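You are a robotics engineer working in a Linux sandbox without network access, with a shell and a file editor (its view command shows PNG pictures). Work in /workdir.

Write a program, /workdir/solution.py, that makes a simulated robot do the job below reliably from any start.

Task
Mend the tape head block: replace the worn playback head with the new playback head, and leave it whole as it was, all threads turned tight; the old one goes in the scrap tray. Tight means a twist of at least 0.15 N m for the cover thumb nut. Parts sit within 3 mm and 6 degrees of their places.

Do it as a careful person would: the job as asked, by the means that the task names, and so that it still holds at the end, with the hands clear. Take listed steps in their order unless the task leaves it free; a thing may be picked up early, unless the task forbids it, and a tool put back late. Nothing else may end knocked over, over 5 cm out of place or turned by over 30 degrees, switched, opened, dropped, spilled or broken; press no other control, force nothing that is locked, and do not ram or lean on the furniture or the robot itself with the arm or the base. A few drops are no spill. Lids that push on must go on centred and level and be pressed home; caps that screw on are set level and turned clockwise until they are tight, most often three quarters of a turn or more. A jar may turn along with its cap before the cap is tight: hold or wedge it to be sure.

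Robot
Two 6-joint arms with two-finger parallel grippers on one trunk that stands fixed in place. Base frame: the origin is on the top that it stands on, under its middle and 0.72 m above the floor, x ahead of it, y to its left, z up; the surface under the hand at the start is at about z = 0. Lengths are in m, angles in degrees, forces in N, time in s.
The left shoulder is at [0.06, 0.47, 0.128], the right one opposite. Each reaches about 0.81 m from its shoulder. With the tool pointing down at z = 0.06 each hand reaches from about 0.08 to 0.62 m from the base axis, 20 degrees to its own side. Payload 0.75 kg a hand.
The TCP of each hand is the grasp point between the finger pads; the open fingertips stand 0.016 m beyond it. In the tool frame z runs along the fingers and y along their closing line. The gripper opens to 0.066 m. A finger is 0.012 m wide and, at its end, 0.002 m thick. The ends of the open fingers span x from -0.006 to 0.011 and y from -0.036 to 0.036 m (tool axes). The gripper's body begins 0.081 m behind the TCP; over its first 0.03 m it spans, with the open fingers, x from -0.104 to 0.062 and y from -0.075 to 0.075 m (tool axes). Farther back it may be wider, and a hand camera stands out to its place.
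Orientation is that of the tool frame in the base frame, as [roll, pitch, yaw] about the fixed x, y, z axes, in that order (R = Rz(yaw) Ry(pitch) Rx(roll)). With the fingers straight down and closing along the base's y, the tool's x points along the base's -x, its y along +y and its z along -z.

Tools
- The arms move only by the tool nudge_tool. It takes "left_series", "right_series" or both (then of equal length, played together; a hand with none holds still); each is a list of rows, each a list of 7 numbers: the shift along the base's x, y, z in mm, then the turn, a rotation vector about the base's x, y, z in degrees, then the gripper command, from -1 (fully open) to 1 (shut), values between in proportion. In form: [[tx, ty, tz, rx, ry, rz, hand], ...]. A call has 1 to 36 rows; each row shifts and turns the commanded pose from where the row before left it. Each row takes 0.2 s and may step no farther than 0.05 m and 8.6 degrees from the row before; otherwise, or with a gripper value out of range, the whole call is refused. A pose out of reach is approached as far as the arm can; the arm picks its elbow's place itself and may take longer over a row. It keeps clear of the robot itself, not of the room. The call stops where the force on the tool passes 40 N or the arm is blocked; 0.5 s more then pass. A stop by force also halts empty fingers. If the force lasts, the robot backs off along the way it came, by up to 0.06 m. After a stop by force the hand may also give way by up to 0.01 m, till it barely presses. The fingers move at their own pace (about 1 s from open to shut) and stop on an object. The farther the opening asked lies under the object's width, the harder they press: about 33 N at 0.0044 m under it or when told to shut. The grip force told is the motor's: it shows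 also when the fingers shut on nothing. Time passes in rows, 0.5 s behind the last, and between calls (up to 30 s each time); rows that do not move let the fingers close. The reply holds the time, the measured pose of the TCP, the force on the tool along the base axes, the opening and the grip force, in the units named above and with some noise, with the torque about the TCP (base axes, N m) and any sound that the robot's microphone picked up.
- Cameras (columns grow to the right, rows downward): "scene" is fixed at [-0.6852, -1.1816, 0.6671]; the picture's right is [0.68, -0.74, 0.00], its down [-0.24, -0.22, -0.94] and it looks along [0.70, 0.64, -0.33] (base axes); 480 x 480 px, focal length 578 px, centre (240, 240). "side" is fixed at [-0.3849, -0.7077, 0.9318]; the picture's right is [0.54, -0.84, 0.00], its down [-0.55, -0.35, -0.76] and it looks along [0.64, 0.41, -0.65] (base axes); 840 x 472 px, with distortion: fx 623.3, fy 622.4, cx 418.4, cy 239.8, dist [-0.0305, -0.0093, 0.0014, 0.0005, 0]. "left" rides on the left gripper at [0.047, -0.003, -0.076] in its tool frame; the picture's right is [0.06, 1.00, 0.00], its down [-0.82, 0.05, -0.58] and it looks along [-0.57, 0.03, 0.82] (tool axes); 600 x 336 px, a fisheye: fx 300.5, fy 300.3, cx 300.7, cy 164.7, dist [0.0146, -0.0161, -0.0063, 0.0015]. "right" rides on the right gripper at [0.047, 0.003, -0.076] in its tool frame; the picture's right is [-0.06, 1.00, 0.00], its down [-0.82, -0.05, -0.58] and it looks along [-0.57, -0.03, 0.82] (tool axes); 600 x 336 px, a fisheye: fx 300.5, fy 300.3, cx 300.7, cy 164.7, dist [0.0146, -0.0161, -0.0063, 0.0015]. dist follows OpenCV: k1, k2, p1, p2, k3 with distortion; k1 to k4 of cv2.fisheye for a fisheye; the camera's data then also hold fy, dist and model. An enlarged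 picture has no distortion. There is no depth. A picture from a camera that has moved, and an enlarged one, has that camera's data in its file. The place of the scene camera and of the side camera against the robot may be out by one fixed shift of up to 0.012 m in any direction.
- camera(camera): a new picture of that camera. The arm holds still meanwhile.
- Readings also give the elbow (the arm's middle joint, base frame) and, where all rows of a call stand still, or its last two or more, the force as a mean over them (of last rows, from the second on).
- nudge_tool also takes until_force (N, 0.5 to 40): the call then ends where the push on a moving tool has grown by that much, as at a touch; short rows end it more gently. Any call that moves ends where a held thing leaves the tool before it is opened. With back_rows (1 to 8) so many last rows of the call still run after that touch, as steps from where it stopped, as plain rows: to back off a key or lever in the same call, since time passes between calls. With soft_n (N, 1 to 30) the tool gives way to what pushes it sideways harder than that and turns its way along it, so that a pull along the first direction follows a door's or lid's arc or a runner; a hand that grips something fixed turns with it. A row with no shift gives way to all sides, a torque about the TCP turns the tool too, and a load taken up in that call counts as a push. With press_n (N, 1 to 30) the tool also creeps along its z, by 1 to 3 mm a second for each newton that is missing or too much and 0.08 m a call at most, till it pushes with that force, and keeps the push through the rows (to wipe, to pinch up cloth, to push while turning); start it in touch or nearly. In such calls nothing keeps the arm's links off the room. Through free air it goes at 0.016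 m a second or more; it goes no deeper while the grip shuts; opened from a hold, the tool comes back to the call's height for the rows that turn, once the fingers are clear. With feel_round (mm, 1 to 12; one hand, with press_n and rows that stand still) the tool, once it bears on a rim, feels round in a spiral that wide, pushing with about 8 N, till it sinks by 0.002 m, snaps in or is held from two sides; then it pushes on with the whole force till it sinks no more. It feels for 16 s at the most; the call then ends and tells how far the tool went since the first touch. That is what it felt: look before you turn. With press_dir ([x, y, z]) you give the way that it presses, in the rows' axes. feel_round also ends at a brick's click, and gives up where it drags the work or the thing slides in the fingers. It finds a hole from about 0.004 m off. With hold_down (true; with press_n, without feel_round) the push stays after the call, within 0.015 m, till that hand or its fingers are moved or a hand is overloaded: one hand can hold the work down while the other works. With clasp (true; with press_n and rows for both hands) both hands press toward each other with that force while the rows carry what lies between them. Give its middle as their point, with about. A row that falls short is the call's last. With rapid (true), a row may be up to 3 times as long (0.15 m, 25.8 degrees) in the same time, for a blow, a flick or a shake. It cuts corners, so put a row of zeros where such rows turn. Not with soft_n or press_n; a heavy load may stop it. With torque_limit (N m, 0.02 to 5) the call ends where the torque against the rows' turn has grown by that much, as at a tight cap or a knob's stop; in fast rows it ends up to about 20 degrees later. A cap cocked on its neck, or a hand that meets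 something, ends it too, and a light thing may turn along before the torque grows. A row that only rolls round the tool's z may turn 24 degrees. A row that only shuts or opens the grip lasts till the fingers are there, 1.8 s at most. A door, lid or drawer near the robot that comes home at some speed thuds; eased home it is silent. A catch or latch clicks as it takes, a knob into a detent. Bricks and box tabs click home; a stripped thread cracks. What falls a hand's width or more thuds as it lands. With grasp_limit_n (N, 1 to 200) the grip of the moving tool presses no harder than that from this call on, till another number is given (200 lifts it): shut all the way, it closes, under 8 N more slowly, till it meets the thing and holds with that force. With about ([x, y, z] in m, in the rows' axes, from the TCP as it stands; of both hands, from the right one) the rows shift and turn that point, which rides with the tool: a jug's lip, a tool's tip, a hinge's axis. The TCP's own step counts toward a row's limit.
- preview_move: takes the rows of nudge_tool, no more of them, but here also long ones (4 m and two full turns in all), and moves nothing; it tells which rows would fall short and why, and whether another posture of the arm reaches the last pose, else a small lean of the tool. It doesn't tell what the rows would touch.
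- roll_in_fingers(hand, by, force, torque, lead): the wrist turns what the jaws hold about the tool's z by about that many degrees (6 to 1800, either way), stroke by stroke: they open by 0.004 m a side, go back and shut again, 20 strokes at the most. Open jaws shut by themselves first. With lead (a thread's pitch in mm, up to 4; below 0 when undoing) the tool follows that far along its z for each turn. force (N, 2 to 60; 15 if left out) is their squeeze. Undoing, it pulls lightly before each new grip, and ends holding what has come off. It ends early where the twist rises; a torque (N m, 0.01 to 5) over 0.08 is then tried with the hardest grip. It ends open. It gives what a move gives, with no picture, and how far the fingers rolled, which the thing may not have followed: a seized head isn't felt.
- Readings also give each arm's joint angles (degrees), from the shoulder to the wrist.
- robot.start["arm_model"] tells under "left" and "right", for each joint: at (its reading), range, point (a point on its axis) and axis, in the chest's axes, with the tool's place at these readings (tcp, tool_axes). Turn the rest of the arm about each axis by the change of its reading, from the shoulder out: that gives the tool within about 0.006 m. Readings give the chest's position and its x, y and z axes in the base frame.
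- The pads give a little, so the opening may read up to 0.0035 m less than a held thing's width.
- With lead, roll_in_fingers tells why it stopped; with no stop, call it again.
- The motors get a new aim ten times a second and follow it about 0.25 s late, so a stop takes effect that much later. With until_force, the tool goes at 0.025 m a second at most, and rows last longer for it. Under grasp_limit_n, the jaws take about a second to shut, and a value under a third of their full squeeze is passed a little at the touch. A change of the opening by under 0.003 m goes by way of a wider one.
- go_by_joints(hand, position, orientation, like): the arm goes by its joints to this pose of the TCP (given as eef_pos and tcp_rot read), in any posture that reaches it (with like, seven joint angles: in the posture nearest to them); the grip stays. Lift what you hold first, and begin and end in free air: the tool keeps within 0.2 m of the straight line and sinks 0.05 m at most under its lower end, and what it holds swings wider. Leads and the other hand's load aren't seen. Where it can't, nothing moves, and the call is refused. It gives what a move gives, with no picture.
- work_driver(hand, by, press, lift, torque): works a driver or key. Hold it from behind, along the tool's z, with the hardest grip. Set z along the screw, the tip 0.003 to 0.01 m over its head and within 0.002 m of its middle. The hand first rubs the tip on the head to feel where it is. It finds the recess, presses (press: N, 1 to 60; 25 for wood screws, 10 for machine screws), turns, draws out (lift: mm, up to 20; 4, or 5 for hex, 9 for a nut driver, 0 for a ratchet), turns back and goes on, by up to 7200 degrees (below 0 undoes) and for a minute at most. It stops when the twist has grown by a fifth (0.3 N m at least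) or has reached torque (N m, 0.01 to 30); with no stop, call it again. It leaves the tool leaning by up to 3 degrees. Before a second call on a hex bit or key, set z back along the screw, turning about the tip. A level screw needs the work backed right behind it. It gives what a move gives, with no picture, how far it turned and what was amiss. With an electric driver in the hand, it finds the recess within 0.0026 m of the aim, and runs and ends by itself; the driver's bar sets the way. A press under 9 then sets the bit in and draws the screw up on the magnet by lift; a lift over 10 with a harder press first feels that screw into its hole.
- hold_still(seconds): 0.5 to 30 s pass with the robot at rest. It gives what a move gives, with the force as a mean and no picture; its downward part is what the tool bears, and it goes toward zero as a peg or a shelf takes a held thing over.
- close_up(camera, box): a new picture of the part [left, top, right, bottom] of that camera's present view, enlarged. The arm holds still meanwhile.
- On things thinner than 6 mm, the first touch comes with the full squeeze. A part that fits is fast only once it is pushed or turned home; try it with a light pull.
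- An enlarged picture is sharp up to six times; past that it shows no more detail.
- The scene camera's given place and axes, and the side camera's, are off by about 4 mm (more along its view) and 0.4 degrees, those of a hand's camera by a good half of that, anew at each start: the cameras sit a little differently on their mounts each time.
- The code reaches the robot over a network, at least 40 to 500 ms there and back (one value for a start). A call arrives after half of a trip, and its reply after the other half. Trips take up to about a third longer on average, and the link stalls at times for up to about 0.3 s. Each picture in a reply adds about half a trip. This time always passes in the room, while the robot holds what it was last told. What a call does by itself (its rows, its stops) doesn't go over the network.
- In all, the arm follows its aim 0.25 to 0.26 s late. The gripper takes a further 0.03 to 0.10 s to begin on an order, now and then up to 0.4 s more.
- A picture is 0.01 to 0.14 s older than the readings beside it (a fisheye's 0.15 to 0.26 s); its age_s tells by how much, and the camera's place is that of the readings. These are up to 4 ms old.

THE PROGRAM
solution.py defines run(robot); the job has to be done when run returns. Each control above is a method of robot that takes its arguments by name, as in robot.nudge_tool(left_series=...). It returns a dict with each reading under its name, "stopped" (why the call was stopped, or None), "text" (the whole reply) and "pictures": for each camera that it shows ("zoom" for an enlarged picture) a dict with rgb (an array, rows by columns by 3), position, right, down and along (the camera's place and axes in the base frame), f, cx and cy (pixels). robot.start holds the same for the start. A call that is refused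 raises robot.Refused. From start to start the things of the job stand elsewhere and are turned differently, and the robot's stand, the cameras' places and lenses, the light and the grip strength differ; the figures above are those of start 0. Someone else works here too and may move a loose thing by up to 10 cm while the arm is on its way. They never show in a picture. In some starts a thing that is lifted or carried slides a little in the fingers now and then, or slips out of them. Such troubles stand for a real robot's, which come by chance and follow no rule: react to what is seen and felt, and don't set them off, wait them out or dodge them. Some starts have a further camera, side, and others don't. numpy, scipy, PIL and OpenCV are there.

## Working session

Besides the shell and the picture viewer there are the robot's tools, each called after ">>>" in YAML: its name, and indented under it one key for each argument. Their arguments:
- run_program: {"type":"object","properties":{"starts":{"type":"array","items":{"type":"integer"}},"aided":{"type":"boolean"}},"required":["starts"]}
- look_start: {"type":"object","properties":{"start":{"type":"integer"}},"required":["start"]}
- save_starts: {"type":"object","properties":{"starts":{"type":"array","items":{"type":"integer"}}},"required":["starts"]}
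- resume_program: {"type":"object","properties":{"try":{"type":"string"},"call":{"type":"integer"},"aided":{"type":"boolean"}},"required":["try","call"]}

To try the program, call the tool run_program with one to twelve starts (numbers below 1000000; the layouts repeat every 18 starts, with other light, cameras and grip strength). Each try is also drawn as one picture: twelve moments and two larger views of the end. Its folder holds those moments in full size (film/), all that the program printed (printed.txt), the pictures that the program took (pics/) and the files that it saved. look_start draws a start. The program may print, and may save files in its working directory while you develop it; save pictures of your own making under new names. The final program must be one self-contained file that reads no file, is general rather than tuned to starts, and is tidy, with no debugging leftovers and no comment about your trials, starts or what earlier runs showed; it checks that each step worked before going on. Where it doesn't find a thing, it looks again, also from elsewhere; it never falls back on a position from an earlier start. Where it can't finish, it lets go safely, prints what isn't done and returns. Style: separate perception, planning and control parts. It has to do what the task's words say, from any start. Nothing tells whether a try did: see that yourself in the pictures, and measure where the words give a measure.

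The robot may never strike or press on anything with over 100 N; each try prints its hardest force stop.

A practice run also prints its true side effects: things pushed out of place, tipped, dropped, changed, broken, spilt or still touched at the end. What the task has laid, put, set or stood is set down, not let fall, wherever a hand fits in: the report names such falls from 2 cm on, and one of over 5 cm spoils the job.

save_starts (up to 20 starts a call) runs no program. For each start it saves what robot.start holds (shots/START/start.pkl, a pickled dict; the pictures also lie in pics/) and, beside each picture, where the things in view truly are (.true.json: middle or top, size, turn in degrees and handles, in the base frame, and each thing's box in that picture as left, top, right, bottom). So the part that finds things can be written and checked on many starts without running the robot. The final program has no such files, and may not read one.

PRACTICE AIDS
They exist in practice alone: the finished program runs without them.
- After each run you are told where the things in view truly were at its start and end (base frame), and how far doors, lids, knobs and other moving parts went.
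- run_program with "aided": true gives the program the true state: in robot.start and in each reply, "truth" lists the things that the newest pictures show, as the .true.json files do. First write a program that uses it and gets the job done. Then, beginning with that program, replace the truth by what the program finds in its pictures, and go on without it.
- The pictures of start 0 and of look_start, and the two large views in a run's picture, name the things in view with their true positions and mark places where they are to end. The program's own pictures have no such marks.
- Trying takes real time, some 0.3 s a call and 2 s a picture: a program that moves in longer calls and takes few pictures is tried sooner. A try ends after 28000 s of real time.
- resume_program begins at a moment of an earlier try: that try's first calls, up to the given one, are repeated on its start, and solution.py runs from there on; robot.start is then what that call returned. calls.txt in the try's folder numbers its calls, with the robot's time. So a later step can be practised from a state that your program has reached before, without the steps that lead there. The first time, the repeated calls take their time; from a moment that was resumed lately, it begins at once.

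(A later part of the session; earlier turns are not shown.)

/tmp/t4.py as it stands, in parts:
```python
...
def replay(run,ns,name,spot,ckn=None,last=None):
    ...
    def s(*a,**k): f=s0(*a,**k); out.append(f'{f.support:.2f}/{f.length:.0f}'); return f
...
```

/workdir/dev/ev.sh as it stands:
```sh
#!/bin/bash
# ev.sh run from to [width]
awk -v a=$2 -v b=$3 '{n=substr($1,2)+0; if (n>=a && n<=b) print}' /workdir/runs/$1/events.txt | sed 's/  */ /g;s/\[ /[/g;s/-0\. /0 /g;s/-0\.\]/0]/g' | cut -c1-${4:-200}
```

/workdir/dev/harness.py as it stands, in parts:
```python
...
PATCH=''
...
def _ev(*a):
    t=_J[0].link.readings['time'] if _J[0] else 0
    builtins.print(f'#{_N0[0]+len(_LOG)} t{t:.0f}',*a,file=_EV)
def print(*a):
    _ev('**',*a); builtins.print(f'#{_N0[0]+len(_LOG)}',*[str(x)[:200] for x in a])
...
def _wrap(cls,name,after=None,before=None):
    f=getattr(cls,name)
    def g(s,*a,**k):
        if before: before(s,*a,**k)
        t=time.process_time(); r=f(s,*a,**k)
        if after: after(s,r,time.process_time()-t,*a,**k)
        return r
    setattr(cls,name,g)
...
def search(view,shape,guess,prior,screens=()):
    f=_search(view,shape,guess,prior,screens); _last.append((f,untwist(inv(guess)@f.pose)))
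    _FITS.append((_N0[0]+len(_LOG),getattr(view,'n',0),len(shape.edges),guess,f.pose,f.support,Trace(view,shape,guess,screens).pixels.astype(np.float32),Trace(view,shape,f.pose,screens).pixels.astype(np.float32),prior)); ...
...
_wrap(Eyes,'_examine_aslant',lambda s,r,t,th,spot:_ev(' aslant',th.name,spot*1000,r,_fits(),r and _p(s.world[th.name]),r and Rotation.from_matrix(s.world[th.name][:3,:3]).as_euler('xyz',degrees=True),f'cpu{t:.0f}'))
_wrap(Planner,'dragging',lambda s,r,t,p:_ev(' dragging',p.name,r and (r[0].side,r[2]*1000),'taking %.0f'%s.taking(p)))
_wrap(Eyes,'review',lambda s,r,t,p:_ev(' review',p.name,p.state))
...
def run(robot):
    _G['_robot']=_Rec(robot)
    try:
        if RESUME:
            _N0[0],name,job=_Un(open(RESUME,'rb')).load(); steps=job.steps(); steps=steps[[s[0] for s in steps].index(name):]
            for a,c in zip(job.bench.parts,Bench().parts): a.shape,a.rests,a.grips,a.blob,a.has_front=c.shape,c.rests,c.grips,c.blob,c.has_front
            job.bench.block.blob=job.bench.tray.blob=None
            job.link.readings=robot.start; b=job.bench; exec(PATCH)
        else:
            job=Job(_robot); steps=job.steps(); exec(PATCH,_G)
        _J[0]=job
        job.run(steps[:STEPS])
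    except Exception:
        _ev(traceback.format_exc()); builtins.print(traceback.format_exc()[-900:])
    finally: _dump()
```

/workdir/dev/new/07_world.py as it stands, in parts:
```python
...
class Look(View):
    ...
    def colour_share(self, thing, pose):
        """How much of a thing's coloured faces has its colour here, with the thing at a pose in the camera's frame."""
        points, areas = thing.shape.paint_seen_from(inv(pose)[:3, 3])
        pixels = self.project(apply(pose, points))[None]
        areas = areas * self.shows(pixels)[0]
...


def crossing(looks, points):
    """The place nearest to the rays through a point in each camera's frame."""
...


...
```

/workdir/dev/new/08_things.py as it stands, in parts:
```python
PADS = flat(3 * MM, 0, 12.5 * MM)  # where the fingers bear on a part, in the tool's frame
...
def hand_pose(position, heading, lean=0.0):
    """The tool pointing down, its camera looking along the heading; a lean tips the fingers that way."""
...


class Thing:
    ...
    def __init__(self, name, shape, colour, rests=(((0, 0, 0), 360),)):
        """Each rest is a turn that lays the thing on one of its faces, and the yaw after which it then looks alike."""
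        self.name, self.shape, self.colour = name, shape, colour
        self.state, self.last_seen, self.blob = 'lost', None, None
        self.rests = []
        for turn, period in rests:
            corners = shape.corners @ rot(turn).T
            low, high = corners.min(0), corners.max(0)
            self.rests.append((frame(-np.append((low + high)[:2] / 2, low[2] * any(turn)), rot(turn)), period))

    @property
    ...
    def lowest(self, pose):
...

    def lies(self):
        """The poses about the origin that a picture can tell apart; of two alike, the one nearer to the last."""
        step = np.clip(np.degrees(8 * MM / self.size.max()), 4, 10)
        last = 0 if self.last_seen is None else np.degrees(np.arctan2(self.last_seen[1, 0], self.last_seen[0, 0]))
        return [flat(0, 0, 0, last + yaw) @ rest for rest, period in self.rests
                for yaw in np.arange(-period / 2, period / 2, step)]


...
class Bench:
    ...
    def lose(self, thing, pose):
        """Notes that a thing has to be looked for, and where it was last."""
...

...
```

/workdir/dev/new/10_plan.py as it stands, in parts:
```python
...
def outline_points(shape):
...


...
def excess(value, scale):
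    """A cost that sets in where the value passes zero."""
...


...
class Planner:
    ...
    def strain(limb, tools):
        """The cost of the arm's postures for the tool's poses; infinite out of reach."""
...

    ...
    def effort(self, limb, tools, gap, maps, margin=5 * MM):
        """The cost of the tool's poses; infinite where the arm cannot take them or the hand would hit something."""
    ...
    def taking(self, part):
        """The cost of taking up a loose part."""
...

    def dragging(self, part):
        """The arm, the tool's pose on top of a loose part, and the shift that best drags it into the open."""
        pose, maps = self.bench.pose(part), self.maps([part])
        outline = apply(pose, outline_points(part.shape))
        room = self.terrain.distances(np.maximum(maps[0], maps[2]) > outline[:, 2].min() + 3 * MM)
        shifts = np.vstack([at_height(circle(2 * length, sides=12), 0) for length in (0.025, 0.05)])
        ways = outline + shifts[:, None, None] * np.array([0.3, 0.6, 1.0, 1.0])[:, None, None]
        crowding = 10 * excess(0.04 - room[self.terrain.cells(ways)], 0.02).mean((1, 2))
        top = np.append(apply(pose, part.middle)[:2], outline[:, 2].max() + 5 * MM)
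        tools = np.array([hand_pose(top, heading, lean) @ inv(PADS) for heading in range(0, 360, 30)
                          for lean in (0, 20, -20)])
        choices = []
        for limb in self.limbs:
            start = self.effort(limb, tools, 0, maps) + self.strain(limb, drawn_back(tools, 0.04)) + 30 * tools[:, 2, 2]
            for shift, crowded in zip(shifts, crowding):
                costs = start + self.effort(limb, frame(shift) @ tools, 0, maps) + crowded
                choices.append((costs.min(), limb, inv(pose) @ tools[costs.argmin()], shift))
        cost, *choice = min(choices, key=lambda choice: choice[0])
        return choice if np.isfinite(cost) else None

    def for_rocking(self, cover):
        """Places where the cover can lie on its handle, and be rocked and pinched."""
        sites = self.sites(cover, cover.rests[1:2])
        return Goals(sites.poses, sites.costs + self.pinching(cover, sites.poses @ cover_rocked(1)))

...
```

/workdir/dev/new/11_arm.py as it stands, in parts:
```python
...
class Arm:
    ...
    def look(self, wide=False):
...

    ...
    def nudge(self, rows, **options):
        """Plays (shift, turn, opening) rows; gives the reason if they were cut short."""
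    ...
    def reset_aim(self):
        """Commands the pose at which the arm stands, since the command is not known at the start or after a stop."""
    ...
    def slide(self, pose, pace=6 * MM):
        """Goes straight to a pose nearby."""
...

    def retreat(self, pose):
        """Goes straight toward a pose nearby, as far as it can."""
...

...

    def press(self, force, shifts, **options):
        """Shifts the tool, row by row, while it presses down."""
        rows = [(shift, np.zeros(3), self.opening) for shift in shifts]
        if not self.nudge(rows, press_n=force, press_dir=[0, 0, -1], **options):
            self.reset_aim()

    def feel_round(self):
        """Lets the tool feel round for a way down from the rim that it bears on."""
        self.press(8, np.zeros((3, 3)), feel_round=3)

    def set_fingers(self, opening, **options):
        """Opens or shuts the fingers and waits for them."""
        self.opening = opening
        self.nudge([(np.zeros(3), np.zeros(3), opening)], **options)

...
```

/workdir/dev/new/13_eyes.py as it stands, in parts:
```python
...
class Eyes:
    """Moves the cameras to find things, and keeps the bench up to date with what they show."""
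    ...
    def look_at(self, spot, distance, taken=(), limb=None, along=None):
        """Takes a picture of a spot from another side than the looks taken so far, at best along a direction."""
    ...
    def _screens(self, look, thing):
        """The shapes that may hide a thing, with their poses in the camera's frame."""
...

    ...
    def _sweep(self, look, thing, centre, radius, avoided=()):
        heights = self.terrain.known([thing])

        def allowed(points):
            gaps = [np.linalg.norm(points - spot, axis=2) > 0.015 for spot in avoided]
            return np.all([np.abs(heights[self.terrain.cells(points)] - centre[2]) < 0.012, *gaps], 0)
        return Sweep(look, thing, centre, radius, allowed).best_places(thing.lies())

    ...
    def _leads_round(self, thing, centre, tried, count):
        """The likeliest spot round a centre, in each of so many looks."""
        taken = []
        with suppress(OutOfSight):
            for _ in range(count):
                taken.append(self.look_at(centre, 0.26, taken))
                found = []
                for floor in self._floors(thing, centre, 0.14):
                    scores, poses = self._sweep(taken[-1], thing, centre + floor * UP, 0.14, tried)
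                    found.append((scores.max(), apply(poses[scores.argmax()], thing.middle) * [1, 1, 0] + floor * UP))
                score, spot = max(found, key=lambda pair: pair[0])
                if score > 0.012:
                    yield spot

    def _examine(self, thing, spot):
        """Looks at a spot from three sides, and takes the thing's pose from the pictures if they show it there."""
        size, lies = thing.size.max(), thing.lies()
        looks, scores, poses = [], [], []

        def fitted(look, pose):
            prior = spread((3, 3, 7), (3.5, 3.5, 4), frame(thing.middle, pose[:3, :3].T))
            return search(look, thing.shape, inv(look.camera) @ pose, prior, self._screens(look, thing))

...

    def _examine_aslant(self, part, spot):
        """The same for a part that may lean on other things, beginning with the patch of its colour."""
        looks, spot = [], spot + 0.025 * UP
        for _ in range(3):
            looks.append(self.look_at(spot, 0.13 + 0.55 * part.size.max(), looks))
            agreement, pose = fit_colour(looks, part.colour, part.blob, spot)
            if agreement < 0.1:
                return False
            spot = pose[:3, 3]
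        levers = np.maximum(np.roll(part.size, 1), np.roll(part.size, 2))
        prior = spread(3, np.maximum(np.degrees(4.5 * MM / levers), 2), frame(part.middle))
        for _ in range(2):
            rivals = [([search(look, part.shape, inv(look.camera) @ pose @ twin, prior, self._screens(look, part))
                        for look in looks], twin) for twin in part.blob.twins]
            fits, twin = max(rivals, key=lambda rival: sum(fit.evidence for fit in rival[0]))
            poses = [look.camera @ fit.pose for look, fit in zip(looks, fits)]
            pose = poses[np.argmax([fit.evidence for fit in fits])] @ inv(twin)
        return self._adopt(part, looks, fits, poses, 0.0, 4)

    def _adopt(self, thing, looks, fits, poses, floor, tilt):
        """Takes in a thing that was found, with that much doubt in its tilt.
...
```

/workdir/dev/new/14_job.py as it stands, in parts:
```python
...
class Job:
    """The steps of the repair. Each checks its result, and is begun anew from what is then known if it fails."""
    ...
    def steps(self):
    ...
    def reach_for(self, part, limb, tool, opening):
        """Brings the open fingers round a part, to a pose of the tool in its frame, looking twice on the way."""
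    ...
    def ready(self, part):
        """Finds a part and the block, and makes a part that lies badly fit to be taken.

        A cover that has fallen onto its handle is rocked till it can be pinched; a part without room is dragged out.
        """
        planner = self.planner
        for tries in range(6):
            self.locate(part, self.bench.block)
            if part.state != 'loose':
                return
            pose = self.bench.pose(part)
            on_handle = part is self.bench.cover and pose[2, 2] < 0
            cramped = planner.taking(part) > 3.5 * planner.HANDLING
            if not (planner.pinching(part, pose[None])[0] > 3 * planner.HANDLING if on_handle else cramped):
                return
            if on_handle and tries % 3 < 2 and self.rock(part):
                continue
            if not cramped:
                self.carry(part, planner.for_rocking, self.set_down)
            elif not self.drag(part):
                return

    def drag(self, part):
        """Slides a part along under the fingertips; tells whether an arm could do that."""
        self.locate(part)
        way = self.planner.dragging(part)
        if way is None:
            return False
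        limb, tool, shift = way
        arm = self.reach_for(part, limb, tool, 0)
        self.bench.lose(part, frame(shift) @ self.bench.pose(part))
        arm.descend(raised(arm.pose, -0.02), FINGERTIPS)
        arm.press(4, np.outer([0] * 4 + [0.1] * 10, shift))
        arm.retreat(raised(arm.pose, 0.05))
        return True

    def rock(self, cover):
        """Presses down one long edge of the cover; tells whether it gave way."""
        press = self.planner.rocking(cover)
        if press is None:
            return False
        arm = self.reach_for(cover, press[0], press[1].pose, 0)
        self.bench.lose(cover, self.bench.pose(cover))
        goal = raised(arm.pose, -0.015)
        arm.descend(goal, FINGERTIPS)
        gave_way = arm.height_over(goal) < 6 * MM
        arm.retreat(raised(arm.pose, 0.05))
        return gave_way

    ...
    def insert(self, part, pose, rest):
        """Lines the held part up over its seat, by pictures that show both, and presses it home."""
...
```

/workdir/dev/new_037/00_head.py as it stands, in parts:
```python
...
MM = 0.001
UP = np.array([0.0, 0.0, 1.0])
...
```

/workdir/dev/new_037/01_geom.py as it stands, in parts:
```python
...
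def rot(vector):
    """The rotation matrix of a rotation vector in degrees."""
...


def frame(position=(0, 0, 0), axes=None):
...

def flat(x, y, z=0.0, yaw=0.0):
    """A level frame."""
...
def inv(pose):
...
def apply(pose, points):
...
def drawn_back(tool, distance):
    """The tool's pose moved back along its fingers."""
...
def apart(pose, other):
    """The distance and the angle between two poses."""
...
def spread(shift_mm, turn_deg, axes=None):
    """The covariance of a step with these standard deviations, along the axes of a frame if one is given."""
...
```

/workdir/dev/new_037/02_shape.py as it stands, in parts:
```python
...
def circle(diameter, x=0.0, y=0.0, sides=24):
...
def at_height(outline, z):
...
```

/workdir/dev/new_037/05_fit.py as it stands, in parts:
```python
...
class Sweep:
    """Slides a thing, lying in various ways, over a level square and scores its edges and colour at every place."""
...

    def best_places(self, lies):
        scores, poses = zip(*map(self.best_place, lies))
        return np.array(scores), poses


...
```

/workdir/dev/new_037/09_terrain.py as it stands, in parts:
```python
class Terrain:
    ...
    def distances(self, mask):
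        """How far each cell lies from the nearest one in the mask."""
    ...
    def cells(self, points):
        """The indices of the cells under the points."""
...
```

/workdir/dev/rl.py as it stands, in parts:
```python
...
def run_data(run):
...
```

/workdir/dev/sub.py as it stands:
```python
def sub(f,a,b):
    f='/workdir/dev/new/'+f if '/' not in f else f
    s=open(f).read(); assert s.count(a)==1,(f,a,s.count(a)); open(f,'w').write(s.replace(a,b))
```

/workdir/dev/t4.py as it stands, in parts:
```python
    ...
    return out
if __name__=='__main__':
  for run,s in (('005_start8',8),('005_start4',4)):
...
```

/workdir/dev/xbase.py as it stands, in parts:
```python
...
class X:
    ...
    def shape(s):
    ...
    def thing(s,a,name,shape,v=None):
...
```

```bash
cd /workdir; for r in 252 255 259 264; do echo == $r; grep -h "FORCE\|dragging\|seating hum\|examine.*\] True\|aslant.*\] True" runs/039_start$r/events.txt | sed 's/  */ /g;s/\[ /[/g' | cut -c1-210 | tail -n +3; done; dev/ev.sh 039_start259 235 290 250 | grep -v "settle\|swing"
```

```text
== 252
#50 t128 examine new head [328. -60. 0.] True [321.5 -62.7 -0.8] yaw37 up1.00 cpu6
#241 t590 examine worn head [289.3 110.6 0. ] True [290.5 111.5 4.2] yaw-10 up1.00 cpu6
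#241 t590 FORCE drag new head [321. -62.5 -0.8] yaw37 up1.00
#241 t590 dragging new head ('right', array([-12.8, 22.1, 0. ])) taking 0
#262 t638 examine new head [308.1 -40.2 0. ] True [323.1 -58.8 11.1] yaw59 up-0.02 cpu7
#287 t691 examine new head [301.5 -44.6 0. ] True [302.1 -43.9 -0.5] yaw60 up1.00 cpu5
#356 t803 seating hum shield 0.71/89 0.64/61 0.88/55 0.45/94 0.88/55 0.49/93 0.88/55 0.68/61 [0.3 0.2 0. -0.7 0.1 0.1]
#356 t803 FORCE drag cover [443.8 -187.8 0. ] yaw-150 up1.00
#356 t803 dragging cover ('right', array([12.8, -22.1, 0. ])) taking 0
#379 t843 aslant cover [455.6 -210.3 0. ] True [449.8 -190.8 -0.6] yaw-150 up1.00 [0.1 0.2 -149.7] cpu5
#414 t900 FORCE drag first nut [156.4 205.7 0. ] yaw-90 up1.00
#414 t900 dragging first nut ('left', array([44.3, 25.6, 0. ])) taking 1
#439 t952 examine first nut [164.9 208.5 0. ] True [158.9 206.4 4.8] yaw111 up0.68 cpu3
== 255
#49 t129 examine new head [304. -384. 0.] True [310.2 -350.7 10.4] yaw72 up0.00 cpu6
#254 t646 examine worn head [250.1 116.7 0. ] True [249.9 116.5 3.9] yaw39 up1.00 cpu7
#254 t646 FORCE drag new head [310.7 -350.2 10.4] yaw61 up0.00
#254 t646 dragging new head ('right', array([-0. , -51.1, 0. ])) taking 1
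#277 t702 examine new head [308.5 -417.7 0. ] True [312.2 -395.1 10.7] yaw-24 up-0.00 cpu6
#307 t770 examine new head [228.7 -404.1 0. ] True [228.5 -404.3 -0.4] yaw-60 up1.00 cpu5
#374 t887 seating hum shield 0.65/91 0.76/61 0.68/56 0.52/93 0.68/56 0.55/92 0.67/56 0.77/61 [0.2 0.2 -0.2 -0.6 0.3 0.2]
#374 t887 FORCE drag cover [300.3 -515.2 0. ] yaw180 up1.00
#374 t887 dragging cover ('right', array([0. , 51.1, 0. ])) taking 0
#398 t934 aslant cover [300.5 -464.7 0. ] True [302.2 -509.9 -0.2] yaw-0 up1.00 [-0.1 0.2 -0.4] cpu5
#431 t994 FORCE drag first nut [408.3 -115.5 0. ] yaw-120 up1.00
#431 t994 dragging first nut ('right', array([-22.1, 12.8, 0. ])) taking 1
#451 t1034 examine first nut [386.1 -103.1 0. ] True [396.3 -108.7 -0.3] yaw-121 up1.00 cpu3
#542 t1254 examine second nut [173.4 -139.8 0. ] True [173.2 -140.7 0. ] yaw-61 up1.00 cpu3
== 259
#49 t149 examine new head [352. -320. 0.] True [342.1 -315.2 8.9] yaw33 up1.00 cpu7
#223 t674 examine worn head [248.1 62.2 0. ] True [248.2 62.2 4.2] yaw112 up1.00 cpu7
#223 t674 FORCE drag new head [341.3 -315.1 8.6] yaw33 up1.00
#223 t674 dragging new head ('right', array([12.8, 22.1, 0. ])) taking 0
#883 t2506 examine new head [365.5 -296. 0. ] True [354. -304.6 10.9] yaw133 up0.00 cpu5
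#915 t2592 examine new head [117.3 -113.9 0. ] True [97.4 -125.8 10.8] yaw105 up0.00 cpu4
#947 t2670 examine new head [118.2 -152.5 0. ] True [118.1 -153.2 -0.6] yaw-91 up1.00 cpu4
#1030 t2834 seating hum shield 0.80/88 0.80/56 0.85/54 0.47/90 0.85/54 0.77/56 0.85/54 0.77/56 [-0.3 -0.6 0.8 -0.3 -0.4 0.3]
#1030 t2834 FORCE drag cover [300.7 -512.2 0. ] yaw-150 up1.00
#1030 t2834 dragging cover ('right', array([-22.1, -12.8, 0. ])) taking 0
#1057 t2900 aslant cover [277.5 -525.1 0. ] True [293. -520.4 -0.5] yaw30 up1.00 [0.2 -0.1 30.3] cpu5
#1081 t2953 FORCE drag first nut [191.8 -187. 0. ] yaw-30 up1.00
#1081 t2953 dragging first nut ('right', array([22.1, -12.8, 0. ])) taking 1
#1098 t2990 examine first nut [214.3 -199.4 0. ] True [192.1 -186.3 -0.1] yaw-30 up1.00 cpu3
== 264
#47 t133 examine new head [348. -272. 0.] True [344.2 -270.4 -0.7] yaw-101 up1.00 cpu6
#214 t609 examine worn head [194.2 99.3 0. ] True [194.9 99.6 4.2] yaw-42 up1.00 cpu6
#214 t609 FORCE drag new head [343.9 -269.9 -0.7] yaw-101 up1.00
#214 t609 dragging new head ('right', array([-25.6, -44.3, 0. ])) taking 0
#233 t655 examine new head [318.3 -314.4 0. ] True [344.6 -275.3 10.5] yaw-15 up-0.00 cpu7
#258 t719 examine new head [301.5 -187.3 0. ] True [300.8 -187.7 -0.6] yaw180 up1.00 cpu5
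#329 t859 seating hum shield 0.82/90 0.63/62 0.91/55 0.43/95 0.91/55 0.50/95 0.91/55 0.63/62 [-0.1 -0.3 -0.2 -0.6 -0.2 -0. ]
#329 t859 FORCE drag cover [480.5 -187. 0. ] yaw-120 up1.00
#329 t859 dragging cover ('right', array([-25.6, -44.3, 0. ])) taking 0
#358 t919 aslant cover [454.2 -231.9 0. ] True [459.5 -221.4 -0.1] yaw-120 up1.00 [0.3 -0.1 -120.1] cpu6
#391 t982 FORCE drag first nut [408.2 -114.5 0. ] yaw-150 up1.00
#391 t982 dragging first nut ('right', array([-51.1, 0. , 0. ])) taking 1
#410 t1027 examine first nut [357. -114.6 0. ] True [364.2 -116.5 -0.2] yaw-151 up1.00 cpu3
#235 t706 descend 0 -0.1,-0.1,20.0 -0.8,0.2,17.7 -0.9,-0.7,17.7 -0.7,-1.0,17.6 F [4, 4, 4, 3]
#246 t736 colour 0.0
#246 t736 colour 0.0
#246 t736 colour 0.0
#246 t736 examine new head [307.5 -339.3 0. ] False 0.46/69 0.46/69 0.39/77 0.33/71 0.53/67 0.47/73 0.52/64 0.47/63 0.40/80 0.46/70 0.43/74 0.45/73 0.42/76 0.23/87 0.28/73 0.31/72 0.35/77 0.44/79 0.39/72 0.44/73 0.35/75 0.37/66 0.37/73 0.37/87 0.44/6
#254 t763 colour 0.0
#254 t763 colour 0.0
#254 t763 colour 0.0
#254 t763 examine new head [378.4 -178.9 16. ] False 0.43/73 0.43/73 0.51/79 0.35/11 0.29/84 0.39/67 0.31/58 0.25/64 0.25/66 0.42/20 0.31/85 0.42/77 0.37/39 0.46/76 0.56/82 0.23/26 0.34/54 0.32/64 0.29/56 0.28/82 0.44/79 0.38/61 0.29/60 0.38/71 0.26/
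#263 t799 colour 0.51
#263 t799 colour 0.85
#263 t799 colour 0.0
#263 t799 examine new head [363.7 -287.9 0. ] False 0.33/74 0.33/74 0.31/58 0.37/76 0.28/79 0.47/38 0.31/87 0.33/75 0.53/50 0.29/77 0.28/77 0.48/38 0.33/79 0.33/75 0.49/50 0.31/78 0.32/79 0.50/38 0.31/77 0.28/74 0.41/58 0.26/88 0.27/81 0.33/38 0.28/7
#285 t854 colour 0.0
#285 t854 colour 0.0
#285 t854 colour 0.0
#285 t854 examine new head [428.8 -196.5 16. ] False 0.36/54 0.17/48 0.24/49 0.33/53 0.40/52 0.40/103 0.38/68 0.33/85 0.31/59 0.41/64 0.24/62 0.29/48 0.40/78 0.33/68 0.44/85 0.40/71 0.41/56 0.27/60 0.45/77 0.11/43 0.26/65 0.32/60 0.43/51 0.33/86 0.40
#289 t869 examine new head [388. -260.1 0. ] False 0.27/15[0.5 0.3 -3.3][0. -0.6 1.1] False cpu1
```

```bash
cd /workdir; grep "examine new" runs/039_start259/events.txt | awk '{print $1,$6,$7,$8,$9,$10}' | tr '\n' ';' | cut -c1-1500; echo; python dev/vf.py runs/039_start259 /tmp/a.png 0.9 259: 261: 263: 879: 881: 883: >/dev/null; python - <<'E'
import sys; sys.path.insert(0,'/workdir/dev')
from rl import *
for r in (252,255,259,264):
    L,F,file=run_data(f'/workdir/runs/039_start{r}')
    for n,(name,k,rep) in L.items():
        if 'press_n' in k and 'feel_round' not in k:
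            side='left' if 'left_series' in k else 'right'; a=L[n-1][2]
            print(r,n,np.sum(k[side+'_series'],0)[:3].round(0),((np.array(rep[side+'_eef_pos'])-a[side+'_eef_pos'])*1000).round(1),a[side+'_contact_force'],rep[side+'_contact_force'],round(rep['time']-a['time'],1),rep['stopped'])
E
```

```text
#49 [ 352. -320. 0.] True;#246 [ 307.5 -339.3 0. ];#254 [ 378.4 -178.9 16. ];#263 [ 363.7 -287.9 0. ];#285 [ 428.8 -196.5 16. ];#289 [ 388. -260.1 0. ];#291 [ 192. -188. 0.] False;#293 [ 192. -292. 0.] False;#311 [ 462.4 -174.3 0. ];#319 [ 384.2 -247.5 16. ];#341 [ 291.5 -330.7 0. ];#349 [ 388.9 -210.2 16. ];#359 [ 306.1 -335.9 0. ];#367 [ 363.7 -294.3 0. ];#375 [ 380.1 -177.9 16. ];#397 [ 429. -196.3 16. ];#401 [ 314.1 -178.8 16. ];#403 [ 192. -188. 0.] False;#405 [ 192. -296. 0.] False;#423 [ 446.2 -190.4 0. ];#431 [ 367.4 -168.9 16. ];#453 [ 431.6 -214.7 0. ];#461 [ 390.5 -206.7 16. ];#467 [ 304.2 -336.1 0. ];#475 [ 363.8 -296. 0. ];#479 [ 403.4 -251.3 0. ];#497 [ 446.1 -190.6 0. ];#505 [ 376.6 -166.5 16. ];#507 [ 192. -188. 0.] False;#509 [ 192. -296. 0.] False;#527 [ 429.3 -197.3 16. ];#535 [ 382.7 -182.6 16. ];#557 [ 426.8 -214.7 0. ];#561 [ 313.9 -178.5 16. ];#571 [ 304. -339.6 0. ];#579 [ 363.8 -296. 0. ];#583 [ 403.1 -251.6 0. ];#601 [ 427.8 -197.1 16. ];#609 [ 382.5 -186.9 16. ];#611 [ 192. -188. 0.] False;#613 [ 192. -292. 0.] False;#631 [ 451.5 -186.7 0. ];#635 [ 454.9 -319.1 0. ];#653 [ 431.7 -214.6 0. ];#661 [ 389.1 -211. 16. ];#671 [ 305.7 -337.8 0. ];#679 [ 363.9 -294.3 0. ];#683 [ 382.8 -174.1 16. ];#701 [ 429.6 -196.8 16. ];#705 [ 455.5 -319.3 0. ];#707 [ 192. -188. 0.] False;#709 [ 192. -292. 0.] False;#727 [ 400.7 -214.5 16. ];#731 [ 451.4 -365.8 0. ];#749 [ 430.5 -214.1 0. ];#757 [ 395.4 -195.1 16. ];#763 [ 308.7 -334.9 0. ];#771 [ 366.9 -297.5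 0. ];#779 

252 254 [-13.  22.   0.] [-14.5  19.8 -11.3] [1.5, 0.6, 6.4] [-5.0, -8.3, -0.2] 3.4 None
252 371 [ 13. -22.   0.] [ 13.3 -19.2  -0.8] [0.5, 0.7, 3.5] [3.9, 2.8, 0.9] 3.4 None
252 427 [44. 26.  0.] [43.6 23.6 -4.3] [1.4, -0.8, 8.2] [-0.2, -2.1, 3.3] 3.3 None
255 269 [ -0. -51.   0.] [  1.6 -46.1   0. ] [1.0, 2.5, 10.5] [6.0, 6.2, 8.5] 3.5 None
255 390 [ 0. 51.  0.] [ 1.4 50.1 -3.5] [1.6, -0.8, 8.9] [0.9, 0.1, 3.5] 3.5 None
255 443 [-22.  13.   0.] [-14.1   7.7   0.5] [5.3, 4.4, 8.6] [9.5, 4.1, 7.5] 3.5 None
259 236 [13. 22.  0.] [14.  20.7 -1.7] [1.9, 1.1, 2.9] [-3.7, -3.5, 3.0] 3.8 None
259 1049 [-22. -13.   0.] [-17.7 -12.7   0.3] [-0.6, 2.5, 9.7] [8.0, 0.4, 4.8] 3.8 None
259 1090 [ 22. -13.   0.] [ 21.2 -10.8   0. ] [-1.4, -2.6, 5.4] [0.4, 1.0, 3.2] 3.8 None
264 225 [-26. -44.   0.] [-27.1 -41.7  -7.9] [-2.1, -2.4, 4.4] [4.7, 4.2, -1.7] 3.6 None
264 350 [-26. -44.   0.] [-23.9 -36.9   0.1] [-3.1, -3.2, 0.1] [8.9, 7.8, 6.9] 3.7 None
264 402 [-51.   0.   0.] [-44.2  -1.8   0.5] [2.1, 2.5, 6.4] [9.3, 7.0, 6.1] 3.6 None
```

View /tmp/a.png

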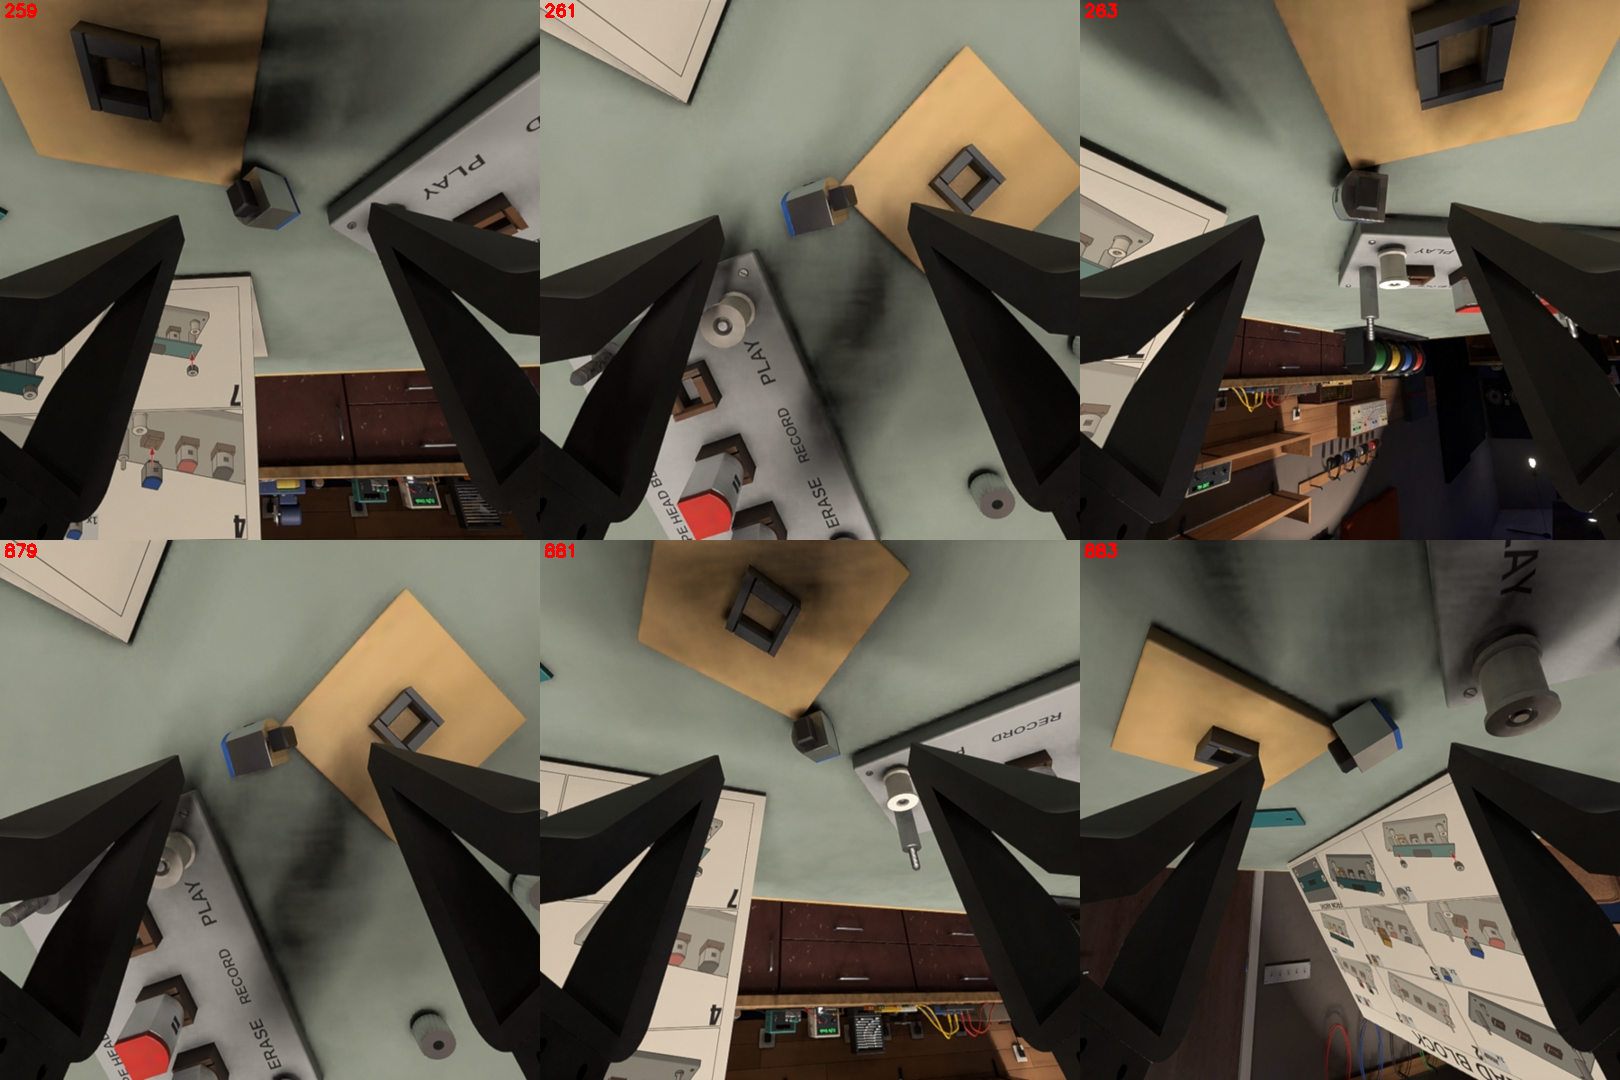

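```bash
cd /workdir; cp -r dev/new dev/new_039; cat > /tmp/e9.py <<'E'
import sys,re; sys.path.insert(0,'/workdir/dev')
from sub import sub
def between(f,a,b,new):
    f='/workdir/dev/new/'+f; s=open(f).read(); i=s.index(a); j=s.index(b,i); open(f,'w').write(s[:i]+new+s[j:])
between('10_plan.py','    def dragging(','    def for_rocking(','''    def pushing(self, part):
        """The arm, the tool's pose beside a loose part, and the shift that best pushes it into the open."""
        pose, maps, rest = self.bench.pose(part), self.maps(), self.maps([part])
        outline, floor = apply(pose, outline_points(part.shape)), part.lowest(pose)
        middle = np.append(apply(pose, part.middle)[:2], floor + 6 * MM)
        room = self.terrain.distances(np.maximum(rest[0], rest[2]) > floor + 3 * MM)
        choices = []
        for way in at_height(circle(2, sides=24), 0):
            ahead, aside = (outline - middle) @ way, (outline - middle) @ np.cross(UP, way)
            behind = middle + way * (ahead[np.abs(aside) < 0.01].min() - 0.016)
            tools = np.array([hand_pose(behind, heading, lean) @ inv(PADS) for heading in range(0, 360, 30)
                              for lean in (0, 25, -25)])
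            crowding = 10 * excess(0.04 - room[self.terrain.cells(outline + way * [[[0.02]], [[0.05]]])], 0.02).mean()
            for limb in self.limbs:
                costs = (self.effort(limb, tools, 0, maps) + self.strain(limb, drawn_back(tools, 0.04)) + crowding
                         + sum(self.effort(limb, frame(step * way) @ tools, 0, rest) for step in (0.02, 0.04, 0.06)))
                choices.append((costs.min(), limb, inv(pose) @ tools[costs.argmin()], 0.06 * way))
        cost, *choice = min(choices, key=lambda choice: choice[0])
        return choice if np.isfinite(cost) else None

''')
between('14_job.py','    def drag(','    def rock(','''    def push(self, part):
        """Pushes a part along with the shut fingers; tells whether an arm could do that."""
        way = self.planner.pushing(part)
        if way is None:
            return False
        limb, tool, shift = way
        arm = self.reach_for(part, limb, tool, 0)
        self.bench.lose(part, frame(0.8 * shift) @ self.bench.pose(part))
        arm.slide(frame(shift) @ arm.pose, 4 * MM)
        arm.retreat(frame(-0.1 * shift) @ drawn_back(arm.pose, 0.05))
        return True

''')
sub('14_job.py',"elif not self.drag(part):","elif not self.push(part):")
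sub('14_job.py',"a part without room is dragged out.","a part without room is pushed out.")
between('11_arm.py','    def press(','    def set_fingers(','''    def feel_round(self):
        """Lets the tool feel round for a way down from the rim that it bears on."""
        rows = [(np.zeros(3), np.zeros(3), self.opening)] * 3
        if not self.nudge(rows, press_n=8, press_dir=[0, 0, -1], feel_round=3):
            self.reset_aim()

''')
sub('/workdir/dev/harness.py',"_wrap(Planner,'dragging',lambda s,r,t,p:_ev(' dragging',p.name,r and (r[0].side,r[2]*1000),'taking %.0f'%s.taking(p)))","_wrap(Planner,'pushing',lambda s,r,t,p:_ev(' pushing',p.name,r and (r[0].side,r[2]*1000),f'cpu{t:.0f}'))")
sub('/workdir/dev/harness.py',"job=Job(_robot); steps=job.steps(); exec(PATCH,_G)\n","exec(PATCH,_G); job=Job(_robot); steps=job.steps()\n")
# leaning parts
sub('08_things.py','''    def lies(self):
        """The poses about the origin that a picture can tell apart; of two alike, the one nearer to the last."""
        step = np.clip(np.degrees(8 * MM / self.size.max()), 4, 10)
        last = 0 if self.last_seen is None else np.degrees(np.arctan2(self.last_seen[1, 0], self.last_seen[0, 0]))
        return [flat(0, 0, 0, last + yaw) @ rest for rest, period in self.rests
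                for yaw in np.arange(-period / 2, period / 2, step)]
''','''    def lies(self, lean=0.0):
        """The poses about the origin that a picture can tell apart; of two alike, the one nearer to the last.

        With a lean, they are those in which the thing is propped up at one side.
        """
        step = np.clip(np.degrees(8 * MM / self.size.max()), 4, 10)
        last = 0 if self.last_seen is None else np.degrees(np.arctan2(self.last_seen[1, 0], self.last_seen[0, 0]))
        turns = at_height(circle(2 * lean, sides=4), 0)
        rests = [self.resting(rot(turn) @ rest[:3, :3], 360) for rest, _ in self.rests for turn in turns]
        return [flat(0, 0, 0, last + yaw) @ rest for rest, period in (rests if lean else self.rests)
                for yaw in np.arange(-period / 2, period / 2, step)]
''')
sub('08_things.py','''        self.rests = []
        for turn, period in rests:
            corners = shape.corners @ rot(turn).T
            low, high = corners.min(0), corners.max(0)
            self.rests.append((frame(-np.append((low + high)[:2] / 2, low[2] * any(turn)), rot(turn)), period))
''','''        self.rests = [(self.resting(rot(turn)), period) for turn, period in rests]

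    def resting(self, axes):
        """The pose in which the thing, turned to these axes, lies on the ground at the origin."""
        corners = self.shape.corners @ axes.T
        low, high = corners.min(0), corners.max(0)
        return frame(-np.append((low + high)[:2] / 2, low[2] * (axes[2, 2] < 1)), axes)
''')
sub('08_things.py',"[self.resting(rot(turn) @ rest[:3, :3], 360) for rest","[(self.resting(rot(turn) @ rest[:3, :3]), 360) for rest")
sub('08_things.py',"at_height(circle(2 * lean, sides=4), 0)","lean * np.array([(1, 0, 0), (-1, 0, 0), (0, 1, 0), (0, -1, 0)])")
sub('13_eyes.py',"        return Sweep(look, thing, centre, radius, allowed).best_places(thing.lies())","        return Sweep(look, thing, centre, radius, allowed)")
sub('13_eyes.py',"scores, poses = self._sweep(taken[-1], thing, centre + floor * UP, 0.14, tried)","scores, poses = self._sweep(taken[-1], thing, centre + floor * UP, 0.14, tried).places(thing.lies())")
sub('05_fit.py',"def best_places(self, lies):","def places(self, lies):")
between('13_eyes.py','    def _examine(self','    def _examine_aslant(','''    def _fit_roughly(self, look, thing, pose):
        prior = spread((3, 3, 7), (3.5, 3.5, 4), frame(thing.middle, pose[:3, :3].T))
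        return search(look, thing.shape, inv(look.camera) @ pose, prior, self._screens(look, thing))

    def _examine(self, thing, spot):
        """Looks at a spot from three sides, and takes the thing's pose from the pictures if they show it there."""
        size, looks, sweeps, swept = thing.size.max(), [], [], []
        for _ in range(3):
            looks.append(self.look_at(spot + UP * thing.size[2] / 2, 0.13 + 0.55 * size, looks))
            sweeps.append(self._sweep(looks[-1], thing, spot, 0.025 + 0.45 * size))
            swept.append(sweeps[-1].places(thing.lies()))
            best = swept[-1][1][swept[-1][0].argmax()]
            if len(looks) == 1 and self._fit_roughly(looks[0], thing, best).support < 0.27:
                return False
            spot = np.append(apply(best, thing.middle)[:2], spot[2])
        merit, fits, poses = self._contest(thing, looks, swept)
        if thing.colour and thing is not self.bench.block and max(
                look.colour_share(thing, fit.pose) for look, fit in zip(looks, fits)) < 0.25:
            return False
        if thing in (self.bench.worn, self.bench.new) and np.median([fit.support for fit in fits]) < 0.62:
            leaning = self._contest(thing, looks, [sweep.places(thing.lies(lean=20)) for sweep in sweeps])
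            if leaning[0] > merit + 5:
                _, fits, poses = leaning
        tilt = 4 if poses[0][2, 2] < 0.99 else 0.5 if thing in self.bench.parts else 0.05
        return self._adopt(thing, looks, fits, poses, spot[2], tilt)

    def _contest(self, thing, looks, swept):
        """Fits the likeliest of the swept ways to lie; gives the winner's merit, and its fit and pose in each look."""
        scores, poses = zip(*swept)
        total, rivals, results = np.sum(scores, 0), [], []
        for index in np.argsort(-total):
            distinct = all(apart(poses[0][index], poses[0][other])[1] > 40 for other in rivals)
            if distinct and len(rivals) < 8 and (not rivals or total[index] > 0.6 * total.max()):
                rivals.append(index)
        for index in rivals:
            fits = [self._fit_roughly(look, thing, pose[index]) for look, pose in zip(looks, poses)]
            middle = crossing(looks, [apply(fit.pose, thing.middle) for fit in fits])
            sunk = apply(poses[0][index], thing.middle)[2] - middle[2]
            merit = sum(fit.evidence for fit in fits) + 150 * total[index] - min(excess(sunk - 1.5 * MM, MM), 20)
            results.append((merit, fits, [pose[index] for pose in poses]))
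        return max(results, key=lambda result: result[0])

''')
E
python /tmp/e9.py; cat > /tmp/t7.py <<'E'
import sys,re; sys.path.insert(0,'/workdir/dev'); sys.path.insert(0,'/tmp')
from t4 import *
_c=Eyes._contest
def c(s,*a):
    t=time.time(); r=_c(s,*a); print('   contest %.1f'%r[0],[round(float(f.support),2) for f in r[1]],r[2][0][2,:3],'%.0fs'%(time.time()-t)); return r
Eyes._contest=c
if __name__=='__main__':
  for run,ns,spot in [('039_start259',[259,261,263],[363.7,-287.9,0]),('039_start259',[879,881,883],[365.5,-296,0]),('039_start259',[363,365,367],[363.7,-294,0]),('039_start259',[471,473,475],[363.7,-294,0]),('039_start259',[911,913,915],[117.3,-113.9,0])]:
    t=time.time(); replay(run,ns,'new head',spot); print('%.0f s'%(time.time()-t))
E
python /tmp/t7.py
```

```text
   contest -4.7 [0.35, 0.47, 0.36] [-1.  0.  0.] 2s
   contest 37.5 [0.51, 0.52, 0.72] [0.94 0.   0.34] 3s
039_start259 new head [259, 261, 263] True [ 379.4 -281.1    7. ] [0.92 0.   0.4 ] 0.33/75 0.26/76 0.49/38 0.32/78 0.33/75 0.51/50 0.30/79 0.35/79 0.47/57 0.36/73 0.28/76 0.45/38 0.31/86 [12.9  9.5  9.6 13.8 15.  14.1 11.3 10.3 16.1 11.9 16.8 15.5 13.4 34.5 14.  13.6]
12 s
   contest -6.8 [0.47, 0.36, 0.26] [-1.  0.  0.] 2s
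   contest 39.5 [0.52, 0.54, 0.61] [-0.94  0.   -0.34] 2s
039_start259 new head [879, 881, 883] True [ 353.8 -306.1   22.5] [-0.92  0.01 -0.39] 0.47/59 0.40/51 0.38/60 0.31/90 0.46/45 0.37/71 0.26/70 0.47/59 0.36/68 0.26/69 0.40/47 0.39/63 0.25/79 [ 8.6 13.2  9.9 15.4 14.7 10.9 16.9  9.1 16.1 17.5 19.3 15.6 14.8 13.5 18.2]
11 s
   contest -18.6 [0.42, 0.27, 0.32] [0. 1. 0.] 2s
   contest 30.1 [0.42, 0.52, 0.61] [-0.94  0.   -0.34] 2s
039_start259 new head [363, 365, 367] True [ 352.2 -305.8   22.6] [-0.92  0.01 -0.39] 0.45/49 0.45/60 0.27/77 0.25/79 0.42/50 0.27/76 0.32/88 0.30/60 0.33/69 0.21/84 0.24/47 0.26/85 0.27/75 [ 9.9  9.8 13.8 16.9  9.2 11.3 12.9 13.5 16.2 16.7 14.9 13.8 17.5 13.8]
11 s
   contest -13.1 [0.46, 0.31, 0.31] [ 0.  0. -1.] 2s
039_start259 new head [471, 473, 475] False [0. 0. 0.] [0. 0. 1.] 0.46/59 0.39/50 0.28/77 0.31/83 0.46/59 0.28/77 0.26/72 0.39/58 0.24/82 0.25/72 0.46/44 0.31/76 0.31/80 [ 9.5  9.6  9.4 17.9 11.1 13.5 16.8 13.6]
5 s
   contest 64.6 [0.6, 0.63, 0.62] [-1.  0.  0.] 1s
   contest 10.9 [0.47, 0.35, 0.5] [-0.94  0.    0.34] 2s
039_start259 new head [911, 913, 915] True [  97.1 -125.7   10.9] [-1.    0.01  0.  ] 0.60/71 0.60/71 0.63/75 0.62/90 0.54/64 0.54/75 0.49/81 0.58/64 0.54/75 0.47/79 0.44/72 0.50/81 0.40/75 [11.  12.1 10.8 11.2 12.2 12.4 11.  10.9 18.7 12.3]
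10 s
```

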